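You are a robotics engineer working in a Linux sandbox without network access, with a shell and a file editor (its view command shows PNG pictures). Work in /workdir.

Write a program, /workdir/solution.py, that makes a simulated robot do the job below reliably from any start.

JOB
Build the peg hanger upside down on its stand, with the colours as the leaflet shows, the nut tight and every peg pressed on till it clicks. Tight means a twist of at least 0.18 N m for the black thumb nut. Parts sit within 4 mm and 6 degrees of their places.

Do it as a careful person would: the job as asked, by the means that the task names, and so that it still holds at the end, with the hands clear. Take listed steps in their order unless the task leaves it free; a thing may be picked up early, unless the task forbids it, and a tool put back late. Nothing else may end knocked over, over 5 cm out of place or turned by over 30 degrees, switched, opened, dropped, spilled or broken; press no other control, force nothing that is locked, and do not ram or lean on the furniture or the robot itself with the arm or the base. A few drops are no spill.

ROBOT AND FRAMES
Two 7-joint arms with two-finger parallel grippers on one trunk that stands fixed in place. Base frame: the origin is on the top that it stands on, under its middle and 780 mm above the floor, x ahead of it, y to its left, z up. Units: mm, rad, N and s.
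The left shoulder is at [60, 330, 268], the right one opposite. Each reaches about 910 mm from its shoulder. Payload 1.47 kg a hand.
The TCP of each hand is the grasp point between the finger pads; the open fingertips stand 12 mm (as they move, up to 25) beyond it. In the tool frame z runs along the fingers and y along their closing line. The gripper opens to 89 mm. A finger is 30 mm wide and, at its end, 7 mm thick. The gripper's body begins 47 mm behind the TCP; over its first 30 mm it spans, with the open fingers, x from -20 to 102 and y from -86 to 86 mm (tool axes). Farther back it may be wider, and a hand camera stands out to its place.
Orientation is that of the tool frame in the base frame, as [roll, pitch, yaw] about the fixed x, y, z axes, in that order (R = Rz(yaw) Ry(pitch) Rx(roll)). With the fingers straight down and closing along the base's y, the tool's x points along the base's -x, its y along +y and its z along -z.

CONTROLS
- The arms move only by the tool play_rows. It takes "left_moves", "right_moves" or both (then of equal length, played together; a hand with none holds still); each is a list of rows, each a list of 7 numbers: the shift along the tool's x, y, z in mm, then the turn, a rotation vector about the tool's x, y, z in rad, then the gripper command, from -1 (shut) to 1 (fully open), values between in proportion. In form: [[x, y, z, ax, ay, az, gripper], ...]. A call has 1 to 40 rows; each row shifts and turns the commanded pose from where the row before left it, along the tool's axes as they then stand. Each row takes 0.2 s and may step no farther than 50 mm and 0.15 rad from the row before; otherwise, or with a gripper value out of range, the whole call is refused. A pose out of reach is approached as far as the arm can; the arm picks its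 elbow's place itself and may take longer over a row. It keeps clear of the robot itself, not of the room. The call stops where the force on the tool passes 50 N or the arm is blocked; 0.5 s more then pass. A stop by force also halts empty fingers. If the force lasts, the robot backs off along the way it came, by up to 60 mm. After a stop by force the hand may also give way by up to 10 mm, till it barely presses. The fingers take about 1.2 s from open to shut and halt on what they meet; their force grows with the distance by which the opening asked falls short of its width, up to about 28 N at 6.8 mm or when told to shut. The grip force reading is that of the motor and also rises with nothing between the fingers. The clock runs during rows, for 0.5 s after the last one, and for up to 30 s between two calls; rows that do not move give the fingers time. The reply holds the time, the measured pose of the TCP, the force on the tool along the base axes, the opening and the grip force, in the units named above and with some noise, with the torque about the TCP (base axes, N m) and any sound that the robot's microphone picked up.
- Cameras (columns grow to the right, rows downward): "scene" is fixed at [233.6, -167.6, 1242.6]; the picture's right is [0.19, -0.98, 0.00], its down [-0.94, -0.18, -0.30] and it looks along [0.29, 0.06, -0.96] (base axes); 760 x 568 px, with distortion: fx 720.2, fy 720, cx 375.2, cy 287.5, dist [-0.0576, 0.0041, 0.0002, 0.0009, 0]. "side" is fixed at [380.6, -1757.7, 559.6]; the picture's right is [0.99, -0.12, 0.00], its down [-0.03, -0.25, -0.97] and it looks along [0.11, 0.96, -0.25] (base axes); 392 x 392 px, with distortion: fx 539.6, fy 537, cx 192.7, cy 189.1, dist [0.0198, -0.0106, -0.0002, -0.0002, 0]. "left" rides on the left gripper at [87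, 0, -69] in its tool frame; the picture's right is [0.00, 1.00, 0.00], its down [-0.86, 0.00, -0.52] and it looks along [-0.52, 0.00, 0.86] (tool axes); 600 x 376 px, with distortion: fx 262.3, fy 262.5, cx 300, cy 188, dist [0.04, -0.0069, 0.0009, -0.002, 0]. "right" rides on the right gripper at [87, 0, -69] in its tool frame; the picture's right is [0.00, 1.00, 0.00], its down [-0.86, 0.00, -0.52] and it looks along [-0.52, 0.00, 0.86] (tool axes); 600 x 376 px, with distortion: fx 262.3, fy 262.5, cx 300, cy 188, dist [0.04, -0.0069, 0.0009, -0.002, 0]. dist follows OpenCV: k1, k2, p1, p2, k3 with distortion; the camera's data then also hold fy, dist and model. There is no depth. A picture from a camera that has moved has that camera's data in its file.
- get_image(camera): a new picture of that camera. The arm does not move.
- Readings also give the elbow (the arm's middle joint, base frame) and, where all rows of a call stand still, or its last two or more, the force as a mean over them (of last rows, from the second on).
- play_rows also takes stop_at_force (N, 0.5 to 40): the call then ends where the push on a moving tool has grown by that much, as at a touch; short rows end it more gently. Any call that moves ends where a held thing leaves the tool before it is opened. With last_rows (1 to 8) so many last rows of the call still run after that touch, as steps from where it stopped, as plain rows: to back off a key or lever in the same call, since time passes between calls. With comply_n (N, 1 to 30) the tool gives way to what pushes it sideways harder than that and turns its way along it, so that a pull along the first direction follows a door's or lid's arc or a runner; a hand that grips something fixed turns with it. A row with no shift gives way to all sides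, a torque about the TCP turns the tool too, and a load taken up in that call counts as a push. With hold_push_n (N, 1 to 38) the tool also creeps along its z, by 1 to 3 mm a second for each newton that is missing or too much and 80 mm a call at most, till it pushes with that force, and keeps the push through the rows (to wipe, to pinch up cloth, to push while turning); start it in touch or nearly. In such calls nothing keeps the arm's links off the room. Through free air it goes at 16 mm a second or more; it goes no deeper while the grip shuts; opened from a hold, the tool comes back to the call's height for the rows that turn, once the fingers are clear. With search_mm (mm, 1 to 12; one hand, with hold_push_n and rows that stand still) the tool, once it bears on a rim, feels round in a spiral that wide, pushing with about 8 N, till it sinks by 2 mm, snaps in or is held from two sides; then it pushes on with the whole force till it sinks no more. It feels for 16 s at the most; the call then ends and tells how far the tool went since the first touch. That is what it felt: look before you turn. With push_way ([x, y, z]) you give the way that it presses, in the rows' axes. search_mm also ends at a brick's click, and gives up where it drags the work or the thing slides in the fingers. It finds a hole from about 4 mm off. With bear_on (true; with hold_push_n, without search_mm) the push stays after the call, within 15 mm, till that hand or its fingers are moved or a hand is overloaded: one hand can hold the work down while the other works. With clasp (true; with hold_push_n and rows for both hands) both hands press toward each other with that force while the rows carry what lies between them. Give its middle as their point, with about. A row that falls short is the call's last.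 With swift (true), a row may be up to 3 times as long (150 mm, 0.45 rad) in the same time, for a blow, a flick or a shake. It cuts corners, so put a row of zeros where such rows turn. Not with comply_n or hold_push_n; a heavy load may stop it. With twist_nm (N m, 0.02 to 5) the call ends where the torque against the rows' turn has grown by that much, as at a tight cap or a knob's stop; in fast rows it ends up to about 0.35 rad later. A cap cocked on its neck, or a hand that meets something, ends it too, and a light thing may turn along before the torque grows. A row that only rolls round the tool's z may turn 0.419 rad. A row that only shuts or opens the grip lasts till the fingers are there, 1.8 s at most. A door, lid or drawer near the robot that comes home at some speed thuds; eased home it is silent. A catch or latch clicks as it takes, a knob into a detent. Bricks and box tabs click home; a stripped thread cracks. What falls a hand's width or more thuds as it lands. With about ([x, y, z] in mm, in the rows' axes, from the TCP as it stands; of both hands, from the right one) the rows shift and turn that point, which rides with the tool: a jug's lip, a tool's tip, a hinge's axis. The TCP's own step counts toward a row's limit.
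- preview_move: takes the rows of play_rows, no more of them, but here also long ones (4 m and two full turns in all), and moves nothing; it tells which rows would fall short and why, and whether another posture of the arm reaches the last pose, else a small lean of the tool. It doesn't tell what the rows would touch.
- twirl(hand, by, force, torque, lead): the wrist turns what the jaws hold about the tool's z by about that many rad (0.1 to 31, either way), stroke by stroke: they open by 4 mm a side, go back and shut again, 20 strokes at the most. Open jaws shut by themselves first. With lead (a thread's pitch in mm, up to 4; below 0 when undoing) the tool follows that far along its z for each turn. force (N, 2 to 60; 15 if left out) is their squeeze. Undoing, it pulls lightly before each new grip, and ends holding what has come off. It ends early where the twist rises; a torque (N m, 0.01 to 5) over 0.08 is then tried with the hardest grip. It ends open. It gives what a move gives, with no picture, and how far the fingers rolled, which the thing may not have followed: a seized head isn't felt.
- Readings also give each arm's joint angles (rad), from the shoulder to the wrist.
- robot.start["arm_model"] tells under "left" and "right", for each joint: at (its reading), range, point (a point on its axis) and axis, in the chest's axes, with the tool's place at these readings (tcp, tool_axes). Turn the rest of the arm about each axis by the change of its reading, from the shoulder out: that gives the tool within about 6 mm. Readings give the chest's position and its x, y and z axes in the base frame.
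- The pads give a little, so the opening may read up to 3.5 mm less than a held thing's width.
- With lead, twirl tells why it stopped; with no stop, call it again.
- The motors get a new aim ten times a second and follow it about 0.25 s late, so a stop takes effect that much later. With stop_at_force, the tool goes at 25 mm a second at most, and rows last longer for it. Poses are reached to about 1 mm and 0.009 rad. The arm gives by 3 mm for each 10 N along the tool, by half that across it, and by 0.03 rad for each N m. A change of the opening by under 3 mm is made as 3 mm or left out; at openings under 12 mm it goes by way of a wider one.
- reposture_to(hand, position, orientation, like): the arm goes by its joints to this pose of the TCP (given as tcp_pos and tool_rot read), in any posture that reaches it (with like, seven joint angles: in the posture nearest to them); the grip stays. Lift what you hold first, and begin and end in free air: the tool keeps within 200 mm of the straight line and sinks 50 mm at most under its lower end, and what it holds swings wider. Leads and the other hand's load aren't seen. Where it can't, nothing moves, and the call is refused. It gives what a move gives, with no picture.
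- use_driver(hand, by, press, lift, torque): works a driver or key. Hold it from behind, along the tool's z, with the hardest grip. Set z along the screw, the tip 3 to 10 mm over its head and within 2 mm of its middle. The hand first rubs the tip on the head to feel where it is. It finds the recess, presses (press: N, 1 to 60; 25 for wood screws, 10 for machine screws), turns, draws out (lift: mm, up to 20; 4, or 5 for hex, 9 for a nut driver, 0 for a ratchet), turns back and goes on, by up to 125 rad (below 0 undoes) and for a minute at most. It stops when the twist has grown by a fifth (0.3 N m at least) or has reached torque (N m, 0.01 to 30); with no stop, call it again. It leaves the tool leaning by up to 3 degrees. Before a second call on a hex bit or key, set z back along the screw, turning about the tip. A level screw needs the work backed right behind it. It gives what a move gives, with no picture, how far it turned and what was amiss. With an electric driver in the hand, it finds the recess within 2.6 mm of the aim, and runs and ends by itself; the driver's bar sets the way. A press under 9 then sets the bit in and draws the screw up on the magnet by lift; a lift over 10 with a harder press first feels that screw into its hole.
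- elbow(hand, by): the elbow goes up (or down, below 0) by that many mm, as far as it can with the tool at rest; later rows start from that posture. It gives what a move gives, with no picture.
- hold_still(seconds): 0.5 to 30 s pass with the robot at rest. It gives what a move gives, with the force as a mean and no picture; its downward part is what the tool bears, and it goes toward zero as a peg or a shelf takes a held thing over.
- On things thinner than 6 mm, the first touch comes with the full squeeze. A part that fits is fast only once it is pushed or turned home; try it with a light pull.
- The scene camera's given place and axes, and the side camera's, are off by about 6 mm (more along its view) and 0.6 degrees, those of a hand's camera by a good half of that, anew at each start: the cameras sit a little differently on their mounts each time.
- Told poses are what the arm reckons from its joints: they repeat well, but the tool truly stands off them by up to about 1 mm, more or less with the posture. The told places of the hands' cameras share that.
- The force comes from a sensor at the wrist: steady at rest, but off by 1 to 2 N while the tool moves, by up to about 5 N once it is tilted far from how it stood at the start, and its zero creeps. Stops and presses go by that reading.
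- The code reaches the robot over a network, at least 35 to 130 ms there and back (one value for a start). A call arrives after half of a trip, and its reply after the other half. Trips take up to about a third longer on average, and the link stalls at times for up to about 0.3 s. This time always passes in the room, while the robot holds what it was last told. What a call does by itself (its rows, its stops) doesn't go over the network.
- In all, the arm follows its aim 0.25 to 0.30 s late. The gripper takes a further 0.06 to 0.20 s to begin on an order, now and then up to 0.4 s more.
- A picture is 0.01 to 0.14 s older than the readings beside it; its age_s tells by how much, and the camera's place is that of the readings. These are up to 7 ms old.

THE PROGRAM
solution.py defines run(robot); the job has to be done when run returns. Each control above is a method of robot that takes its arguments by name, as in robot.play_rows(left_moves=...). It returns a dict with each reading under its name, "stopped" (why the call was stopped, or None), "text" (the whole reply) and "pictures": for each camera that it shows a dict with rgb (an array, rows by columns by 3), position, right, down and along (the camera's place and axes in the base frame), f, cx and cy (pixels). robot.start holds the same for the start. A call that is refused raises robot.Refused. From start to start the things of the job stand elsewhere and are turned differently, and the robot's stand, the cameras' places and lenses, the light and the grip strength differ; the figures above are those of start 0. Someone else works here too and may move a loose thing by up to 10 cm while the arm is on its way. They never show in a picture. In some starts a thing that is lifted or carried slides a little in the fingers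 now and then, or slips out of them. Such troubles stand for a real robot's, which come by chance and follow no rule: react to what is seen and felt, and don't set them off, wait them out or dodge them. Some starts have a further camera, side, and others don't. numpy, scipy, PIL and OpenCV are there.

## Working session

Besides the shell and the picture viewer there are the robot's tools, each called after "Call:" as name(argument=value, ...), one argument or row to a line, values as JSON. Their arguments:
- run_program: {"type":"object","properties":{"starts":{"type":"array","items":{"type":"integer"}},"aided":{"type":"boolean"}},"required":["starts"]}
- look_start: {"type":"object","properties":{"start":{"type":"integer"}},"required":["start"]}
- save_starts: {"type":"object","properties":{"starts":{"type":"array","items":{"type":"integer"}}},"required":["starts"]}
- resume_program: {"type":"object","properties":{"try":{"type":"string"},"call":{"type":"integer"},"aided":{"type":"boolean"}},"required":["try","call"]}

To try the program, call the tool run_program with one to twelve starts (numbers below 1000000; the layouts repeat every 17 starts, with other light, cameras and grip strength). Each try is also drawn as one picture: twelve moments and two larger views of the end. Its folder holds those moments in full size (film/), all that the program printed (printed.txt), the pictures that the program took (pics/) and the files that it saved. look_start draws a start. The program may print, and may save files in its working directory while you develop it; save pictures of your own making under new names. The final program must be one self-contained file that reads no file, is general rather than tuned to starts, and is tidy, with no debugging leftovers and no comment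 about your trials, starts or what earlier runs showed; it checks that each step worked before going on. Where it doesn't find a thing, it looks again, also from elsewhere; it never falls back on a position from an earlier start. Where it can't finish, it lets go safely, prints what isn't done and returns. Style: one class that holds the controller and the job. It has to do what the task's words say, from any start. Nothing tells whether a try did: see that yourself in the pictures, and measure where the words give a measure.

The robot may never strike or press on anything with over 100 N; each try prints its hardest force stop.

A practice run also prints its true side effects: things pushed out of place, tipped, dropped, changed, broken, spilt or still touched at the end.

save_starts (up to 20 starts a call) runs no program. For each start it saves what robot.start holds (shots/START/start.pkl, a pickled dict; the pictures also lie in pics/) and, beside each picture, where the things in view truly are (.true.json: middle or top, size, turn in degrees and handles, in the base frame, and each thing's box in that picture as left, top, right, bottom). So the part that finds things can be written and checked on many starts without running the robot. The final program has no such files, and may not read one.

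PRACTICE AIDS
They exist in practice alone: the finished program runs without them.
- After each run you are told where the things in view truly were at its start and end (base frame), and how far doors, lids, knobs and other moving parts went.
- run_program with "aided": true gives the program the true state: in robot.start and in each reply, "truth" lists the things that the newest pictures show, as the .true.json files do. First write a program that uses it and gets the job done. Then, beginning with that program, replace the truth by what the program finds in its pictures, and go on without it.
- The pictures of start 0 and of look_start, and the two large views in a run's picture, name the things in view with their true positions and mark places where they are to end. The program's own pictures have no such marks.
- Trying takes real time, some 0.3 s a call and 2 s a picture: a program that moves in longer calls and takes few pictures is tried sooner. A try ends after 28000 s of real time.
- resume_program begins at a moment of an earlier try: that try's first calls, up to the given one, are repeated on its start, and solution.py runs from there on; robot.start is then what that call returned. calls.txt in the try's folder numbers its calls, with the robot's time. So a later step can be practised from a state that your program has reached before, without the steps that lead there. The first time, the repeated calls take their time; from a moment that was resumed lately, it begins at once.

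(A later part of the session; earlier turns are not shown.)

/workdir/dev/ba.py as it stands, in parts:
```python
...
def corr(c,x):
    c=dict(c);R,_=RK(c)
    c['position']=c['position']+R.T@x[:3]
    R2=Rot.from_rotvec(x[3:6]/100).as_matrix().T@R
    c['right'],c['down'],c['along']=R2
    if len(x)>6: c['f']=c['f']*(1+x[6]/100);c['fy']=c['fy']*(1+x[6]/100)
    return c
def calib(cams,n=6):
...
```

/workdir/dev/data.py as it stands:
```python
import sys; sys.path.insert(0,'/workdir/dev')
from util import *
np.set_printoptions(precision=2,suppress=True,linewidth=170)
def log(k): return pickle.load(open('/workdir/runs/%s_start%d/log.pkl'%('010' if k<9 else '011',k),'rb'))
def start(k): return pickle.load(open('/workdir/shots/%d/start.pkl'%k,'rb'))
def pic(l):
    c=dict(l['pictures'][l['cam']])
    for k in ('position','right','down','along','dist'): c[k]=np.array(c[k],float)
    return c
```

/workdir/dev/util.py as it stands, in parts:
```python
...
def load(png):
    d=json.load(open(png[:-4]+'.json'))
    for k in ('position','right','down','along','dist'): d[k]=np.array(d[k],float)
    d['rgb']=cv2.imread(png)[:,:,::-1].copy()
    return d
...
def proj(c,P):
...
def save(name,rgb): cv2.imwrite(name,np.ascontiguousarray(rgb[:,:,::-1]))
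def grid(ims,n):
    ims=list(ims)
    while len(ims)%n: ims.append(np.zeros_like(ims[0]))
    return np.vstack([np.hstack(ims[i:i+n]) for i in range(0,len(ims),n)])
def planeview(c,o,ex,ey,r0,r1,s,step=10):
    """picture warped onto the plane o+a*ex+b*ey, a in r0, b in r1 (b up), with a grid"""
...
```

View /workdir/pics/c2_a.png

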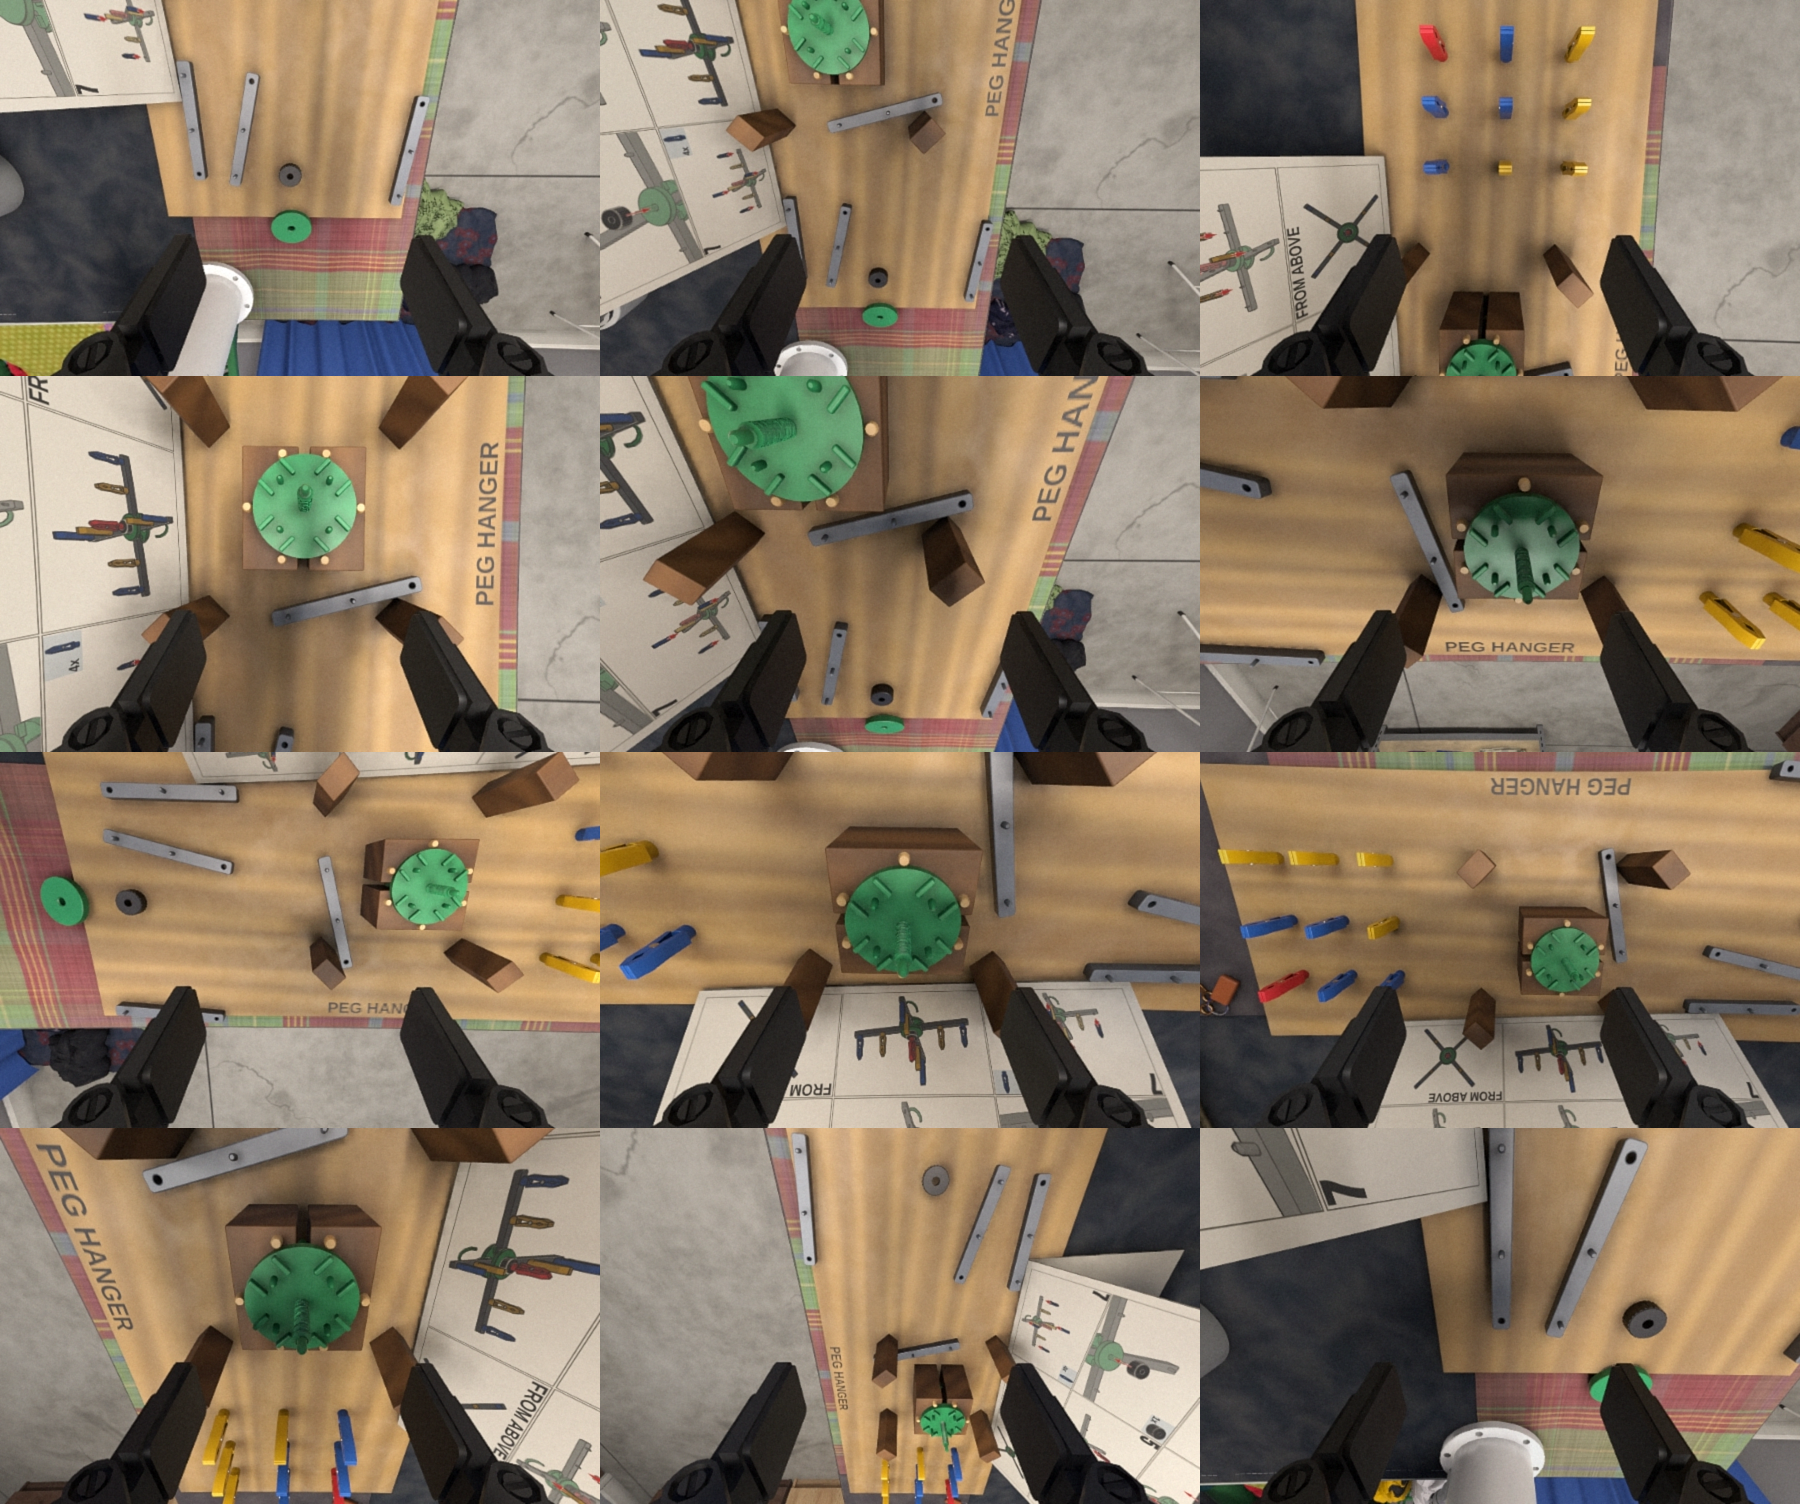

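View /workdir/pics/c2_b.png

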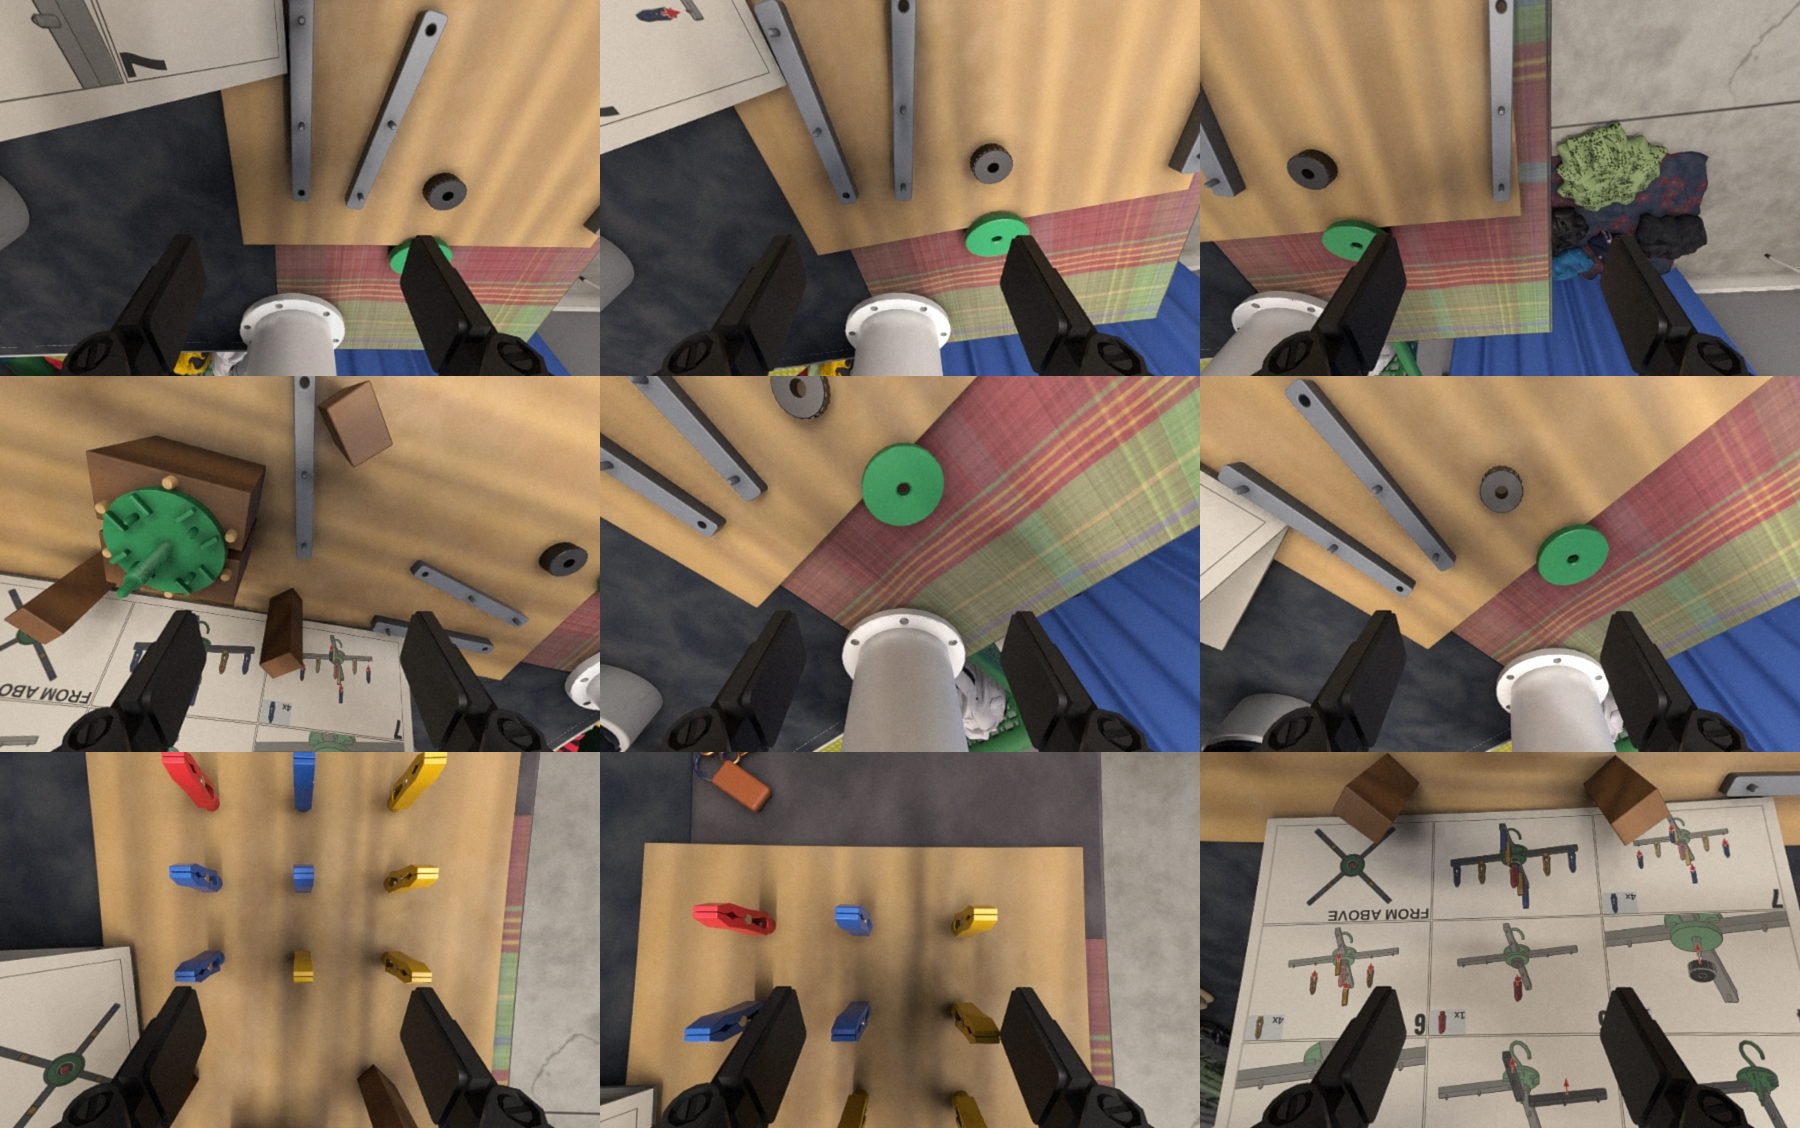

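```bash
cd /workdir; cat > dev/cal_all.py <<'E'
from data import *
from ba import calib,corr
import time
X={}
for k in range(17):
    L=log(k);cams=[pic(l) for l in L if l['tag']=='survey']
    t=time.time();print(k,end=' ');a=calib(cams)
    allc=[pic(l) for l in L if l['cam']=='right']
    print('   all',end=' ');X[k]=calib(allc);print('   ',round(time.time()-t,1),cams[0]['f'],cams[0]['rgb'].shape)
pickle.dump(X,open('/workdir/dev/mounts.pkl','wb'))
E
cd dev; python cal_all.py; python - <<'E'
from data import *
for k in (3,13):
    L=log(k)
    for l in L: print(l['tag'][:6],l['right_joint angles'],l['right_elbow'])
E
```

```text
0 3505 1476 7.127504030051727 7.523581067526575 [ 4.51  0.58 -5.25 -0.18 -0.28  0.36]
   all 10323 3386 20.082178209219794 20.161530427393718 [ 4.52  0.58 -4.93 -0.15 -0.28  0.4 ]
    27.8 262.3 (376, 600, 3)
1 2506 1233 1.351441213288005 3.328031957617205 [-2.78 -0.65 10.63  0.42  0.31 -0.05]
   all 7077 3089 6.52477740570785 7.048042449801968 [-2.65 -0.66 10.37  0.38  0.28 -0.09]
    16.4 262.3 (376, 600, 3)
2 2663 1471 0.47322341099153015 1.5002803357931502 [ 0.55  0.48 -2.88 -0.32  0.42 -0.5 ]
   all 7180 3423 2.0267508901354008 2.355975923913765 [ 0.46  0.41 -2.88 -0.34  0.43 -0.44]
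    14.8 262.3 (376, 600, 3)
3 2570 1237 1.7921010667793005 2.9642421848484877 [-0.92  1.6  -2.83 -0.14 -0.31 -0.28]
   all 6429 2464 13.08901970746279 13.191896590816421 [-0.9   1.74 -2.54 -0.09 -0.3  -0.41]
    15.8 262.3 (376, 600, 3)
4 2317 1118 1.4894549025250805 2.7496673762754607 [ 1.16 -0.38 -1.41 -0.31  0.45 -0.36]
   all 6745 3187 2.8608408150919438 3.167911992121665 [ 1.13 -0.5  -1.48 -0.35  0.44 -0.29]
    13.2 262.3 (376, 600, 3)
5 2221 1063 1.853449435624325 4.960066713165126 [ 1.21  0.36 -3.16  0.31  1.05  0.5 ]
   all 6112 2456 10.42337864202215 10.309973292606802 [ 1.29  0.46 -2.96  0.35  1.02  0.43]
    13.5 262.3 (376, 600, 3)
6 3174 1242 10.612971357547748 10.633728901388903 [ 3.54 -0.53 -0.09 -0.38 -0.49  0.06]
   all 9801 3408 18.57544915044359 18.51247671183239 [ 3.29 -0.69 -1.62 -0.55 -0.45  0.13]
    27.5 262.3 (376, 600, 3)
7 2449 1325 0.5280080981667377 4.295153609747526 [ 1.92  1.16 -1.34 -0.82  1.07  0.02]
   all 6169 2759 3.9453256662859864 5.477600753310715 [ 1.88  1.26 -1.85 -0.83  1.08 -0.08]
    12.6 262.3 (376, 600, 3)
8 2533 1119 4.510147891222625 4.637814791561403 [-0.8   1.37 -4.63 -0.23 -0.45 -0.12]
   all 6381 2291 15.830136117137872 16.18388919243672 [-0.84  1.41 -4.62 -0.2  -0.45 -0.11]
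    27.4 262.3 (376, 600, 3)
9 2130 1056 1.0897490604521094 5.871856638416483 [-4.85 -2.14  1.29 -0.24 -0.43 -0.58]
   all 5380 2194 8.906663529075729 9.359669407486974 [-4.7  -1.84  0.89 -0.19 -0.45 -0.65]
    8.3 262.3 (376, 600, 3)
10 2825 1168 7.921390356790999 7.660665854440383 [ 0.75  0.95 -6.55 -0.2   0.57 -0.19]
   all 7418 2389 19.23431480050965 19.540218409204805 [ 0.78  1.15 -6.1  -0.11  0.59 -0.43]
    15.2 262.3 (376, 600, 3)
11 2546 1332 0.5439494089987511 3.4626301251197815 [-1.89  4.28  1.86  0.13 -0.07 -0.17]
   all 6377 2985 2.7458384148043478 4.627708423842725 [-1.98  4.16  1.88  0.1  -0.05 -0.11]
    9.3 262.3 (376, 600, 3)
12 1760 1048 0.4442361412701155 2.946833142964602 [ 2.07  4.71 -0.13  0.02 -0.59  0.08]
   all 4486 2099 2.483567612622664 3.999464129111497 [ 1.88  4.66  0.18  0.03 -0.55  0.16]
    7.6 262.3 (376, 600, 3)
13 3086 1042 16.051832257646197 16.678761103739475 [ 1.81  0.17  1.08 -0.31 -0.12 -0.2 ]
   all 9200 3032 22.301200671708028 22.090847870959024 [ 1.84  0.14  1.47 -0.28 -0.15 -0.14]
    22.5 262.3 (376, 600, 3)
14 1869 1093 0.5286839858976872 1.2165361261473002 [-2.81 -1.77  5.56 -0.11  0.47  0.36]
   all 4708 2011 6.125596395305394 6.28911868282677 [-2.4  -1.76  5.56 -0.06  0.3   0.55]
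    7.9 262.3 (376, 600, 3)
15 2208 1002 2.9243341911383918 2.9111661119794228 [-0.99  1.19 -1.42 -0.56  0.21 -0.3 ]
   all 6762 2864 7.459241578703288 7.370294716545931 [-0.97  1.23 -1.76 -0.56  0.18 -0.29]
    10.2 262.3 (376, 600, 3)
16 2768 1244 3.891271328574468 4.626972199620672 [-3.09  1.95 -2.78  0.3   0.35 -0.74]
   all 7854 3192 10.052327361384666 9.992899928665928 [-3.12  1.89 -3.82  0.22  0.33 -0.61]
    13.3 262.3 (376, 600, 3)
scene [1.292, -0.712, -0.887, 2.019, -0.532, 1.614, -2.625] [53.1, -501.1, 512.0]
survey [0.536, -0.895, -0.283, 2.704, -0.157, 1.157, -0.396] [-101.9, -442.9, 491.1]
survey [0.682, -0.279, -0.284, 2.309, -0.014, 0.941, -0.377] [43.9, -362.0, 564.0]
survey [0.771, 0.426, -0.208, 1.691, 0.286, 0.621, -0.384] [187.9, -221.0, 514.1]
survey [0.785, -0.152, -0.176, 2.667, 0.562, 0.129, -0.723] [71.0, -332.1, 565.2]
survey [0.553, 0.066, -0.099, 2.213, 0.012, 0.862, -0.339] [123.9, -297.1, 556.9]
survey [0.487, 0.236, 0.077, 1.993, -0.019, 0.915, -1.784] [163.0, -271.0, 541.1]
survey [0.321, -0.061, 0.0, 2.094, 0.246, 1.234, -2.135] [93.1, -319.1, 564.0]
survey [0.675, 0.244, -0.051, 1.979, 0.016, 0.918, 1.4] [157.0, -255.9, 540.0]
survey [0.752, 0.354, -0.098, 1.6, -0.248, 1.166, 1.543] [173.1, -231.1, 525.1]
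survey [-0.155, 0.44, 0.855, 1.88, -0.393, 1.0, -3.056] [220.0, -315.0, 519.1]
survey [-0.74, -0.846, 0.737, 2.428, 0.536, 1.428, 2.075] [-58.9, -173.0, 491.0]
scene [-0.74, -0.846, 0.737, 2.428, 0.536, 1.428, 2.075] [-58.9, -173.0, 491.0]
grey h [0.354, -0.82, 0.445, 2.976, 0.386, 0.974, -0.339] [-117.9, -372.0, 502.8]
grey h [0.199, -0.819, 0.384, 2.985, 0.333, 0.963, -0.269] [-121.0, -346.0, 504.0]
grey h [-0.113, -0.312, -0.035, 2.691, -0.019, 0.761, -0.813] [20.0, -327.0, 563.0]
grey h [-0.009, 0.023, 0.569, 2.262, -0.009, 0.862, 1.107] [111.0, -302.1, 559.9]
green  [0.625, -1.703, -0.717, 3.163, -0.716, 1.688, 0.639] [-159.0, -531.3, 268.9]
black  [0.963, -1.159, -0.768, 3.014, -0.733, 1.258, 0.871] [-55.0, -558.9, 420.0]
pegs [3.037, -0.904, -2.215, 1.559, -0.951, 0.672, 0.347] [313.2, -314.0, 424.0]
pegs [3.063, -1.335, -1.962, 1.21, -1.403, 0.723, 0.361] [352.1, -305.0, 316.9]
leafle [2.667, -0.721, -1.663, 1.894, -0.506, 1.169, 1.946] [259.0, -374.2, 484.8]
scene [-1.11, 1.047, 1.977, 1.593, -1.002, 1.908, -2.447] [211.2, -527.2, 431.9]
survey [-2.039, 1.145, 2.478, 2.669, -0.602, 1.353, 0.031] [-24.1, -566.8, 427.0]
survey [-1.599, 0.559, 2.128, 2.285, -0.501, 1.044, 0.0] [101.1, -463.1, 530.8]
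survey [-0.168, 0.628, 0.937, 1.66, -0.635, 0.712, 0.183] [262.0, -320.9, 486.9]
survey [-1.529, 0.311, 1.943, 2.656, -0.635, 0.141, 0.185] [112.0, -399.1, 552.9]
survey [-0.846, 0.291, 1.356, 2.199, -0.365, 0.913, -0.056] [161.0, -366.9, 545.1]
survey [-0.569, 0.705, 1.34, 1.937, -0.763, 1.147, -1.281] [255.1, -393.9, 483.1]
survey [-1.159, 0.794, 1.794, 2.07, -0.527, 1.344, -1.491] [186.9, -494.0, 482.0]
survey [-0.145, 0.361, 0.846, 1.962, -0.332, 0.963, 1.648] [200.1, -311.0, 530.2]
survey [0.096, 0.454, 0.726, 1.566, -0.583, 1.279, 1.738] [220.0, -280.0, 514.0]
survey [-0.49, 0.991, 1.478, 1.817, -1.021, 1.36, -2.686] [303.0, -401.0, 424.0]
survey [-2.368, 0.628, 2.724, 2.445, -0.25, 1.295, 2.855] [-21.2, -439.0, 533.0]
scene [-2.368, 0.628, 2.724, 2.445, -0.25, 1.295, 2.855] [-21.2, -439.0, 533.0]
grey h [-1.285, 0.887, 1.702, 2.231, -0.942, 1.258, -1.255] [173.1, -529.2, 459.0]
grey h [-1.45, 0.567, 2.084, 2.539, -0.599, 0.995, 0.211] [121.9, -459.1, 529.1]
grey h [-1.925, 0.956, 2.206, 2.866, -0.815, 1.133, 0.188] [23.1, -551.9, 462.1]
grey h [-2.032, 1.436, 1.939, 2.693, -1.185, 1.6, -1.436] [-23.9, -610.0, 325.9]
green  [-0.719, 0.536, 1.279, 2.009, -0.611, 1.049, 0.846] [216.1, -398.8, 511.9]
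black  [-1.082, 0.485, 1.403, 2.121, -0.585, 1.009, 0.632] [172.9, -433.0, 522.7]
pegs [-0.155, 0.958, 1.021, 1.557, -1.065, 0.723, 0.391] [318.8, -325.0, 414.1]
pegs [0.005, 1.175, 0.916, 1.237, -1.134, 0.559, 0.318] [342.0, -286.9, 351.9]
leafle [-0.38, 0.422, 1.253, 1.925, -0.168, 1.065, 1.705] [204.1, -334.0, 529.0]
```

```bash
cd /workdir/dev; python - <<'E'
from data import *
from ba import corr
X=pickle.load(open('mounts.pkl','rb'))
k=12;L=log(k);C=[corr(pic(l),X[k]) for l in L if l['tag']=='survey']
H=np.array([490.4,-37.7,0]);U=np.array([1,1,0])/2**.5;V=np.array([-1,1,0])/2**.5
a=planeview(C[3],H+[0,0,84],U,V,(-55,55),(-55,55),8,10)
b=planeview(C[7],H+[0,0,89],[1,0,0],[0,1,0],(-55,55),(-55,55),8,10)
save('../pics/c2_c.png',np.hstack([a,b]))
a=planeview(C[8],H+[0,0,89],[1,0,0],[0,1,0],(-160,160),(-160,160),2.75,20)
b=planeview(C[6],H+[0,0,89],[1,0,0],[0,1,0],(-160,160),(-160,160),2.75,20)
save('../pics/c2_d.png',np.hstack([a,b]))
E
```

```text
(no output)
```

View /workdir/pics/c2_c.png

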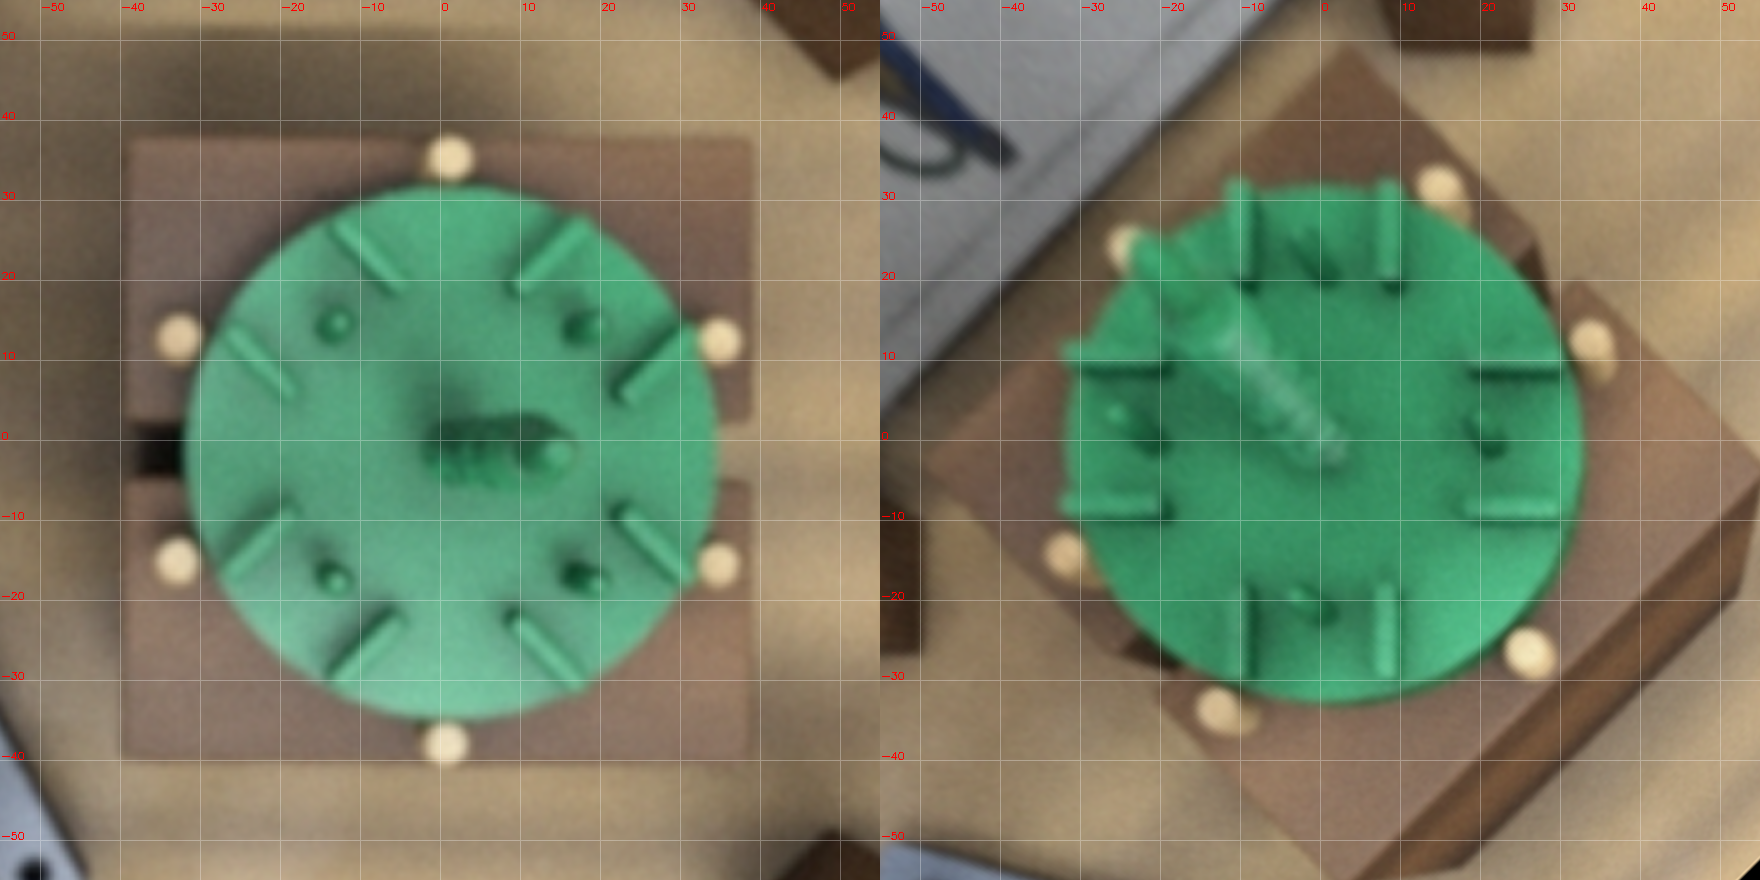

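View /workdir/pics/c2_d.png

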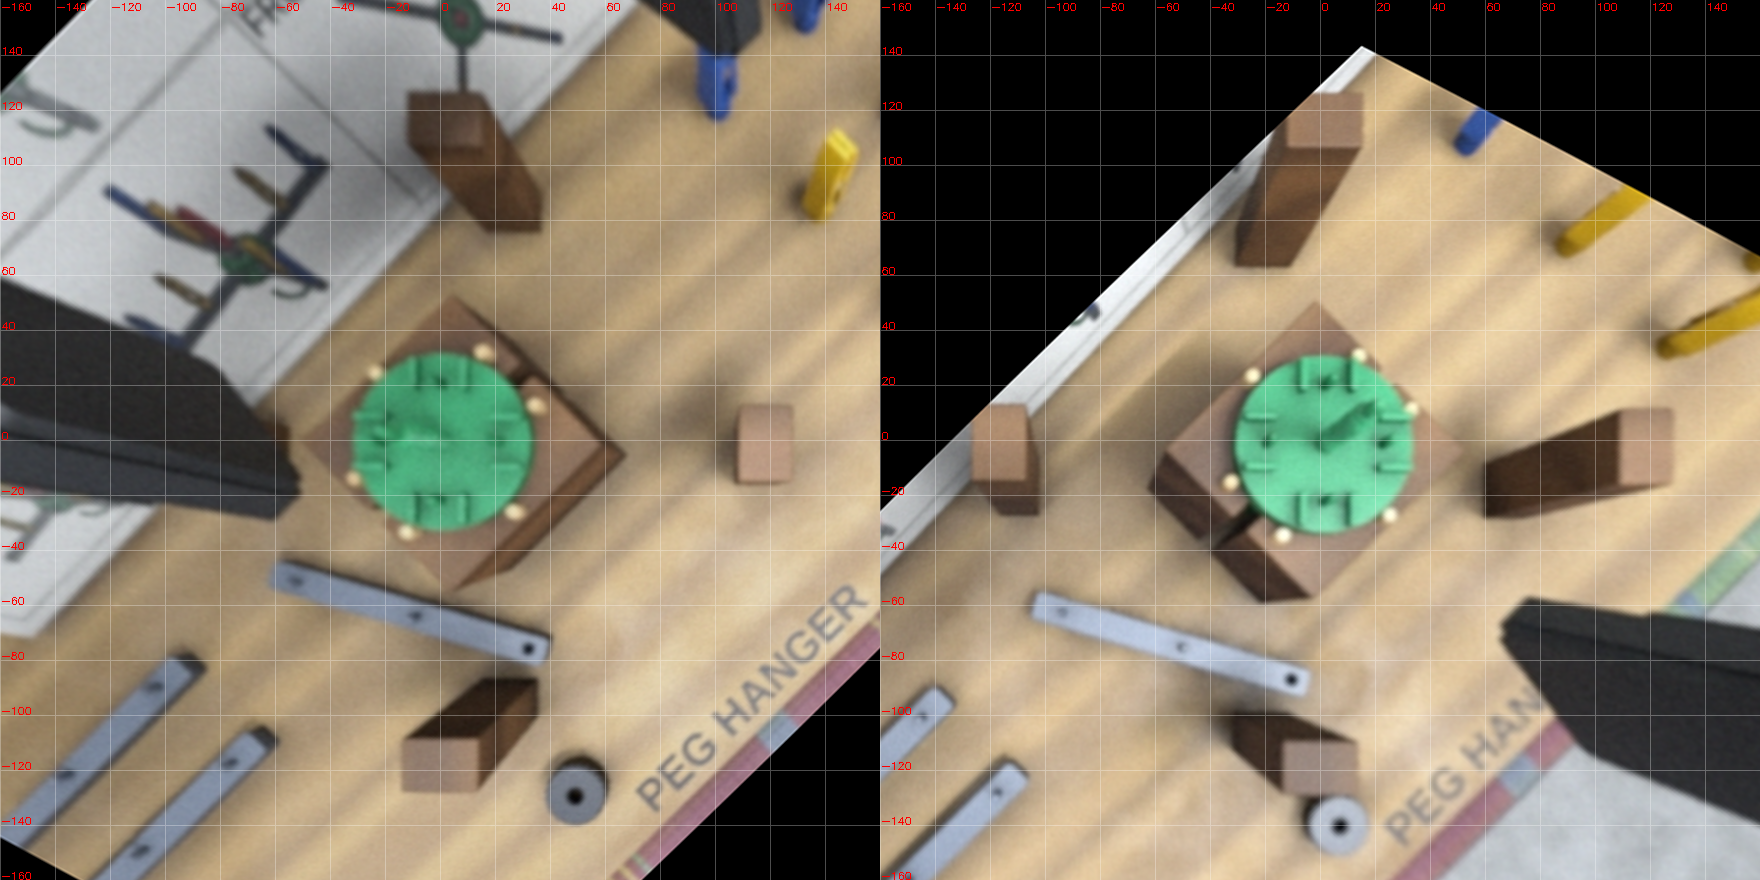

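```bash
cd /workdir/dev; python - <<'E'
from data import *
from ba import corr
X=pickle.load(open('mounts.pkl','rb'))
H=np.array([490.4,-37.7,0]);U=np.array([1,1,0])/2**.5;V=np.array([-1,1,0])/2**.5;Z=np.array([0,0,1.])
def samp(C,P):
    o=[]
    for c in C:
        uv=proj(c,np.array(P,float).reshape(-1,3))
        ok=(uv[:,0]>3)&(uv[:,0]<596)&(uv[:,1]>3)&(uv[:,1]<220)
        for u,v in uv[ok]: o.append(c['blur'][int(round(v)),int(round(u))])
    return np.array(o,float).reshape(-1,3)
S={}
for k in range(17):
    L=log(k);C=[corr(pic(l),X[k]) for l in L if l['cam']=='right']
    for c in C: c['blur']=cv2.GaussianBlur(c['rgb'].astype(np.float32),(0,0),0.8)
    T=L[0]['truth']+[t for l in L[1:] for t in l['truth']]
    T=list({(t['name'],tuple(t['centre'])):t for t in T}.values())
    d={}
    d['board']=samp(C,[H+u*U+v*V+9*Z for u in range(-340,340,20) for v in (-100,-60,0,60)])
    ang=np.radians(np.arange(0,360,15));ring=np.c_[np.cos(ang),np.sin(ang),0*ang]
    d['hub']=samp(C,H+89*Z+14*ring)
    d['arm']=samp(C,[np.array(t['centre'])+2*Z+s*np.array([np.cos(np.radians(t['yaw'])),np.sin(np.radians(t['yaw'])),0]) for t in T if 'arm' in t['name'] and t['tilt']<3 for s in (-40,-25,20,35)])
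    d['disc']=samp(C,[np.array(t['centre'])+4*Z+16*ring for t in T if 'disc' in t['name']])
    d['nut']=samp(C,[np.array(t['centre'])+6*Z+9*ring for t in T if 'nut' in t['name']])
    for col in ('yellow','blue','red'):
        d[col]=samp(C,[np.array(t['centre'])+z*Z for t in T if col in t['name'] for z in (-22,-18,20,25)])
    d['post']=samp(C,[H+118*e+z*Z for e in np.array([[1,0,0],[-1,0,0],[0,1,0],[0,-1,0]]) for z in (40,60)])
    d['posttop']=samp(C,[H+118*e+89*Z for e in np.array([[1,0,0],[-1,0,0],[0,1,0],[0,-1,0]])])
    d['dowel']=samp(C[3:10],[H+89*Z+35.5*(np.cos(a)*U+np.sin(a)*V) for a in np.radians([23,-23,90,-90,157,-157])])
    d['paper']=samp(C,[H+u*U+(108+z*0.615)*V+z*Z for u in range(-170,170,17) for z in range(30,250,20)])
    d['navy']=samp(C,[H+u*U+v*V for u in range(-350,-250,10) for v in range(170,260,10)])
    S[k]=d
    ref=np.median(d['board'],0);print(k,ref,np.log(ref[0]/ref[1]).round(2),np.log(ref[2]/ref[1]).round(2),'paper',np.median(d['paper'],0))
pickle.dump(S,open('colours.pkl','wb'))
im=np.full((900,1500,3),255,np.uint8)
cols=dict(board=(220,170,90),hub=(0,160,0),arm=(110,110,110),disc=(0,220,120),nut=(0,0,0),yellow=(255,220,0),blue=(0,0,255),red=(255,0,0),post=(120,50,0),posttop=(230,120,160),dowel=(255,0,255),paper=(150,220,255),navy=(20,20,120))
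for n,cl in cols.items():
    A=[]
    for k in S:
        ref=np.median(S[k]['board'],0);q=np.log((S[k][n]+8)/(ref+8))
        A.append(np.c_[q[:,0]-q[:,1],q[:,2]-q[:,1],q[:,1]])
    A=np.vstack(A);print(n,len(A),'rg',np.percentile(A[:,0],[10,50,90]),'bg',np.percentile(A[:,1],[10,50,90]),'lum',np.percentile(A[:,2],[10,50,90]))
    for a in A[np.random.permutation(len(A))[:1200]]:
        cv2.circle(im,(int(400+a[0]*260),int(450-a[1]*280)),1,cl,-1)
        cv2.circle(im,(int(1150+(a[1]-a[0])*200),int(200-a[2]*280)),1,cl,-1)
save('../pics/c2_e.png',im)
E
```

```text
0 [179.06 148.92 106.79] 0.18 -0.33 paper [215.17 201.43 184.95]
1 [169.59 145.39 110.46] 0.15 -0.27 paper [199.77 191.97 183.25]
2 [202.66 174.68 130.93] 0.15 -0.29 paper [224.63 221.12 208.94]
3 [161.49 131.98  93.59] 0.2 -0.34 paper [179.11 167.4  152.68]
4 [164.24 138.95  99.78] 0.17 -0.33 paper [188.23 182.28 169.7 ]
5 [178.26 147.83 103.27] 0.19 -0.36 paper [207.9  197.25 180.58]
6 [175.24 153.13 117.46] 0.13 -0.27 paper [202.34 198.69 191.89]
7 [175.56 146.68 105.12] 0.18 -0.33 paper [196.56 187.5  172.45]
8 [157.27 137.86 104.73] 0.13 -0.27 paper [185.76 183.34 175.27]
9 [165.85 138.33  97.06] 0.18 -0.35 paper [200.4  189.63 170.42]
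10 [147.13 125.21  90.64] 0.16 -0.32 paper [169.12 162.92 152.68]
11 [179.62 148.11 105.04] 0.19 -0.34 paper [204.84 190.94 170.35]
12 [168.08 149.81 120.92] 0.12 -0.21 paper [179.61 182.84 185.11]
13 [138.61 118.13  87.25] 0.16 -0.3 paper [157.58 153.71 146.77]
14 [178.47 152.86 106.44] 0.15 -0.36 paper [190.97 183.97 165.57]
15 [185.39 152.55 108.98] 0.19 -0.34 paper [217.49 202.9  185.23]
16 [159.23 135.5  101.71] 0.16 -0.29 paper [178.71 173.37 167.72]
board 15038 rg [-0.17  0.02  0.05] bg [-0.06 -0.    0.09] lum [-0.4   0.    0.17]
hub 3388 rg [-0.97 -0.79 -0.42] bg [-0.15 -0.07  0.1 ] lum [-0.22  0.12  0.28]
arm 1898 rg [-0.2  -0.18 -0.16] bg [0.32 0.34 0.36] lum [-0.21 -0.    0.2 ]
disc 2595 rg [-0.93 -0.73 -0.45] bg [-0.1  -0.04  0.1 ] lum [0.09 0.28 0.46]
nut 2789 rg [-0.16 -0.14 -0.12] bg [0.27 0.3  0.33] lum [-0.77 -0.42 -0.03]
yellow 1001 rg [-0.09  0.1   0.15] bg [-1.44 -0.86 -0.13] lum [-0.53 -0.06  0.4 ]
blue 828 rg [-0.75 -0.53 -0.25] bg [0.63 0.77 0.85] lum [-0.76 -0.44 -0.09]
red 202 rg [0.66 0.91 1.1 ] bg [0.11 0.3  0.39] lum [-1.21 -0.82 -0.47]
post 574 rg [0.07 0.19 0.22] bg [-0.17 -0.1   0.1 ] lum [-1.35 -0.87 -0.2 ]
posttop 201 rg [0.05 0.11 0.14] bg [-0.01  0.03  0.12] lum [-0.6  -0.25 -0.08]
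dowel 569 rg [-0.11 -0.02  0.03] bg [-0.04  0.02  0.09] lum [-0.02  0.27  0.47]
paper 4579 rg [-0.15 -0.12 -0.1 ] bg [0.15 0.23 0.25] lum [-0.31  0.25  0.42]
navy 5804 rg [-0.23 -0.2  -0.13] bg [0.23 0.38 0.42] lum [-1.09 -0.85  0.28]
```

View /workdir/pics/c2_e.png

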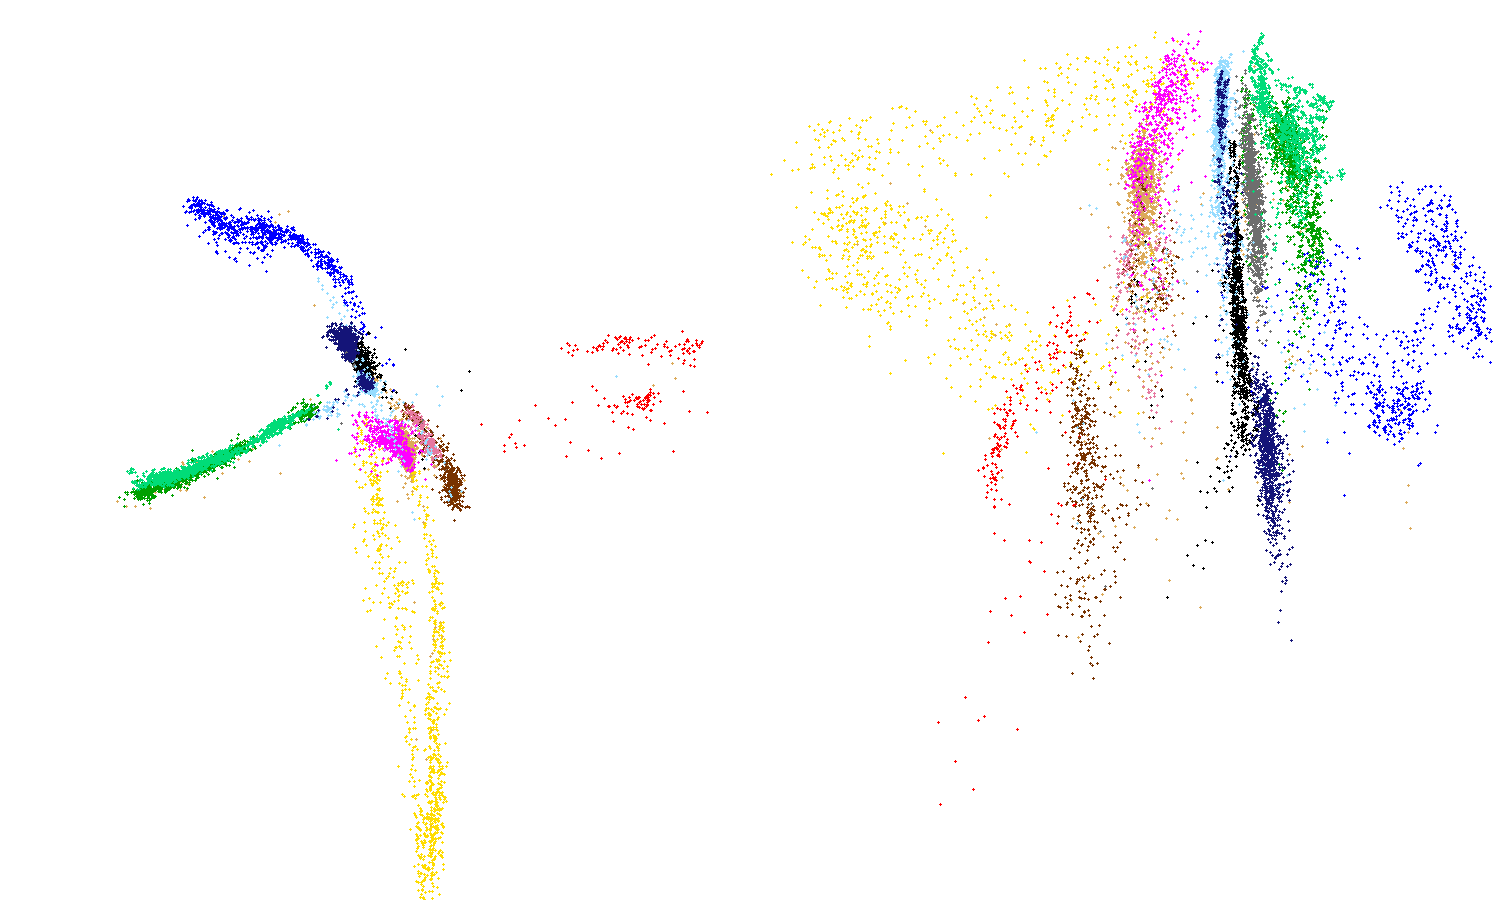

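```bash
cd /workdir/dev; python - <<'E'
from data import *
L=pickle.load(open('/workdir/runs/008_start9/log.pkl','rb'))
print([(i,l['tag']) for i,l in enumerate(L)])
M=pickle.load(open('/workdir/runs/009_start9/log.pkl','rb'))
print([(i,l['tag']) for i,l in enumerate(M)])
for i,l in enumerate(L):
    h=[t for t in l['truth'] if 'hub' in t['name']]
    if h: print(i,h[0]['centre'],h[0]['yaw'],end='; ')
E
```

```text
[(0, 'armlook'), (1, 'armgrip'), (2, 'armheld'), (3, 'armover'), (4, 'armin'), (5, 'armdone'), (6, 'armlook'), (7, 'armgrip'), (8, 'armheld'), (9, 'armover'), (10, 'armin'), (11, 'armdone'), (12, 'armlook'), (13, 'armgrip'), (14, 'armheld'), (15, 'armover'), (16, 'armin'), (17, 'armdone'), (18, 'armlook'), (19, 'armgrip'), (20, 'armheld'), (21, 'armover'), (22, 'armin'), (23, 'armdone'), (24, 'disclook'), (25, 'discgrip'), (26, 'discheld'), (27, 'discover'), (28, 'discdone'), (29, 'nutlook'), (30, 'nutgrip'), (31, 'nutheld'), (32, 'nutover'), (33, 'nuton'), (34, 'twirl'), (35, 'twirl'), (36, 'twirl'), (37, 'twirl')]
[(0, 'nutdone'), (1, 'peglook'), (2, 'peggrip'), (3, 'pegheld'), (4, 'pegover'), (5, 'pegtouch'), (6, 'pegpress'), (7, 'pegdone'), (8, 'peglook'), (9, 'peggrip'), (10, 'pegheld'), (11, 'pegover'), (12, 'pegtouch'), (13, 'pegpress'), (14, 'pegdone')]
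0 [491.0, -38.0, 73.0] 45.0; 2 [491.0, -38.0, 73.0] 45.0; 3 [491.0, -38.0, 73.0] 44.0; 4 [491.0, -37.0, 73.0] 44.0; 5 [491.0, -37.0, 73.0] 44.0; 6 [491.0, -37.0, 73.0] 44.0; 8 [491.0, -37.0, 73.0] 44.0; 9 [491.0, -37.0, 73.0] 43.0; 10 [491.0, -37.0, 73.0] 43.0; 11 [491.0, -37.0, 73.0] 43.0; 15 [491.0, -37.0, 73.0] 43.0; 16 [491.0, -37.0, 73.0] 43.0; 17 [491.0, -37.0, 73.0] 43.0; 18 [491.0, -37.0, 73.0] 43.0; 20 [491.0, -37.0, 73.0] 43.0; 21 [491.0, -37.0, 73.0] 43.0; 22 [491.0, -37.0, 73.0] 45.0; 23 [491.0, -37.0, 73.0] 45.0; 24 [491.0, -37.0, 73.0] 45.0; 26 [491.0, -37.0, 73.0] 45.0; 27 [491.0, -37.0, 73.0] 45.0; 28 [491.0, -37.0, 73.0] 45.0; 32 [491.0, -37.0, 73.0] 45.0; 33 [491.0, -38.0, 73.0] 45.0; 34 [491.0, -37.0, 73.0] 43.0; 35 [490.0, -37.0, 73.0] 43.0; 36 [490.0, -38.0, 73.0] 46.0; 37 [490.0, -38.0, 73.0] 45.0; 
```

```bash
cd /workdir/dev; python - <<'E'
from data import *
L=pickle.load(open('/workdir/runs/008_start9/log.pkl','rb'))
M=pickle.load(open('/workdir/runs/009_start9/log.pkl','rb'))
ims=[pic(L[i])['rgb'][:330,150:450] for i in (1,9,10,27,32,37)]+[pic(M[i])['rgb'][:330,150:450] for i in (2,4,11)]
save('../pics/c2_f.png',cv2.resize(grid(ims,5),None,fx=1.3,fy=1.3,interpolation=cv2.INTER_CUBIC))
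E
```

```text
(no output)
```

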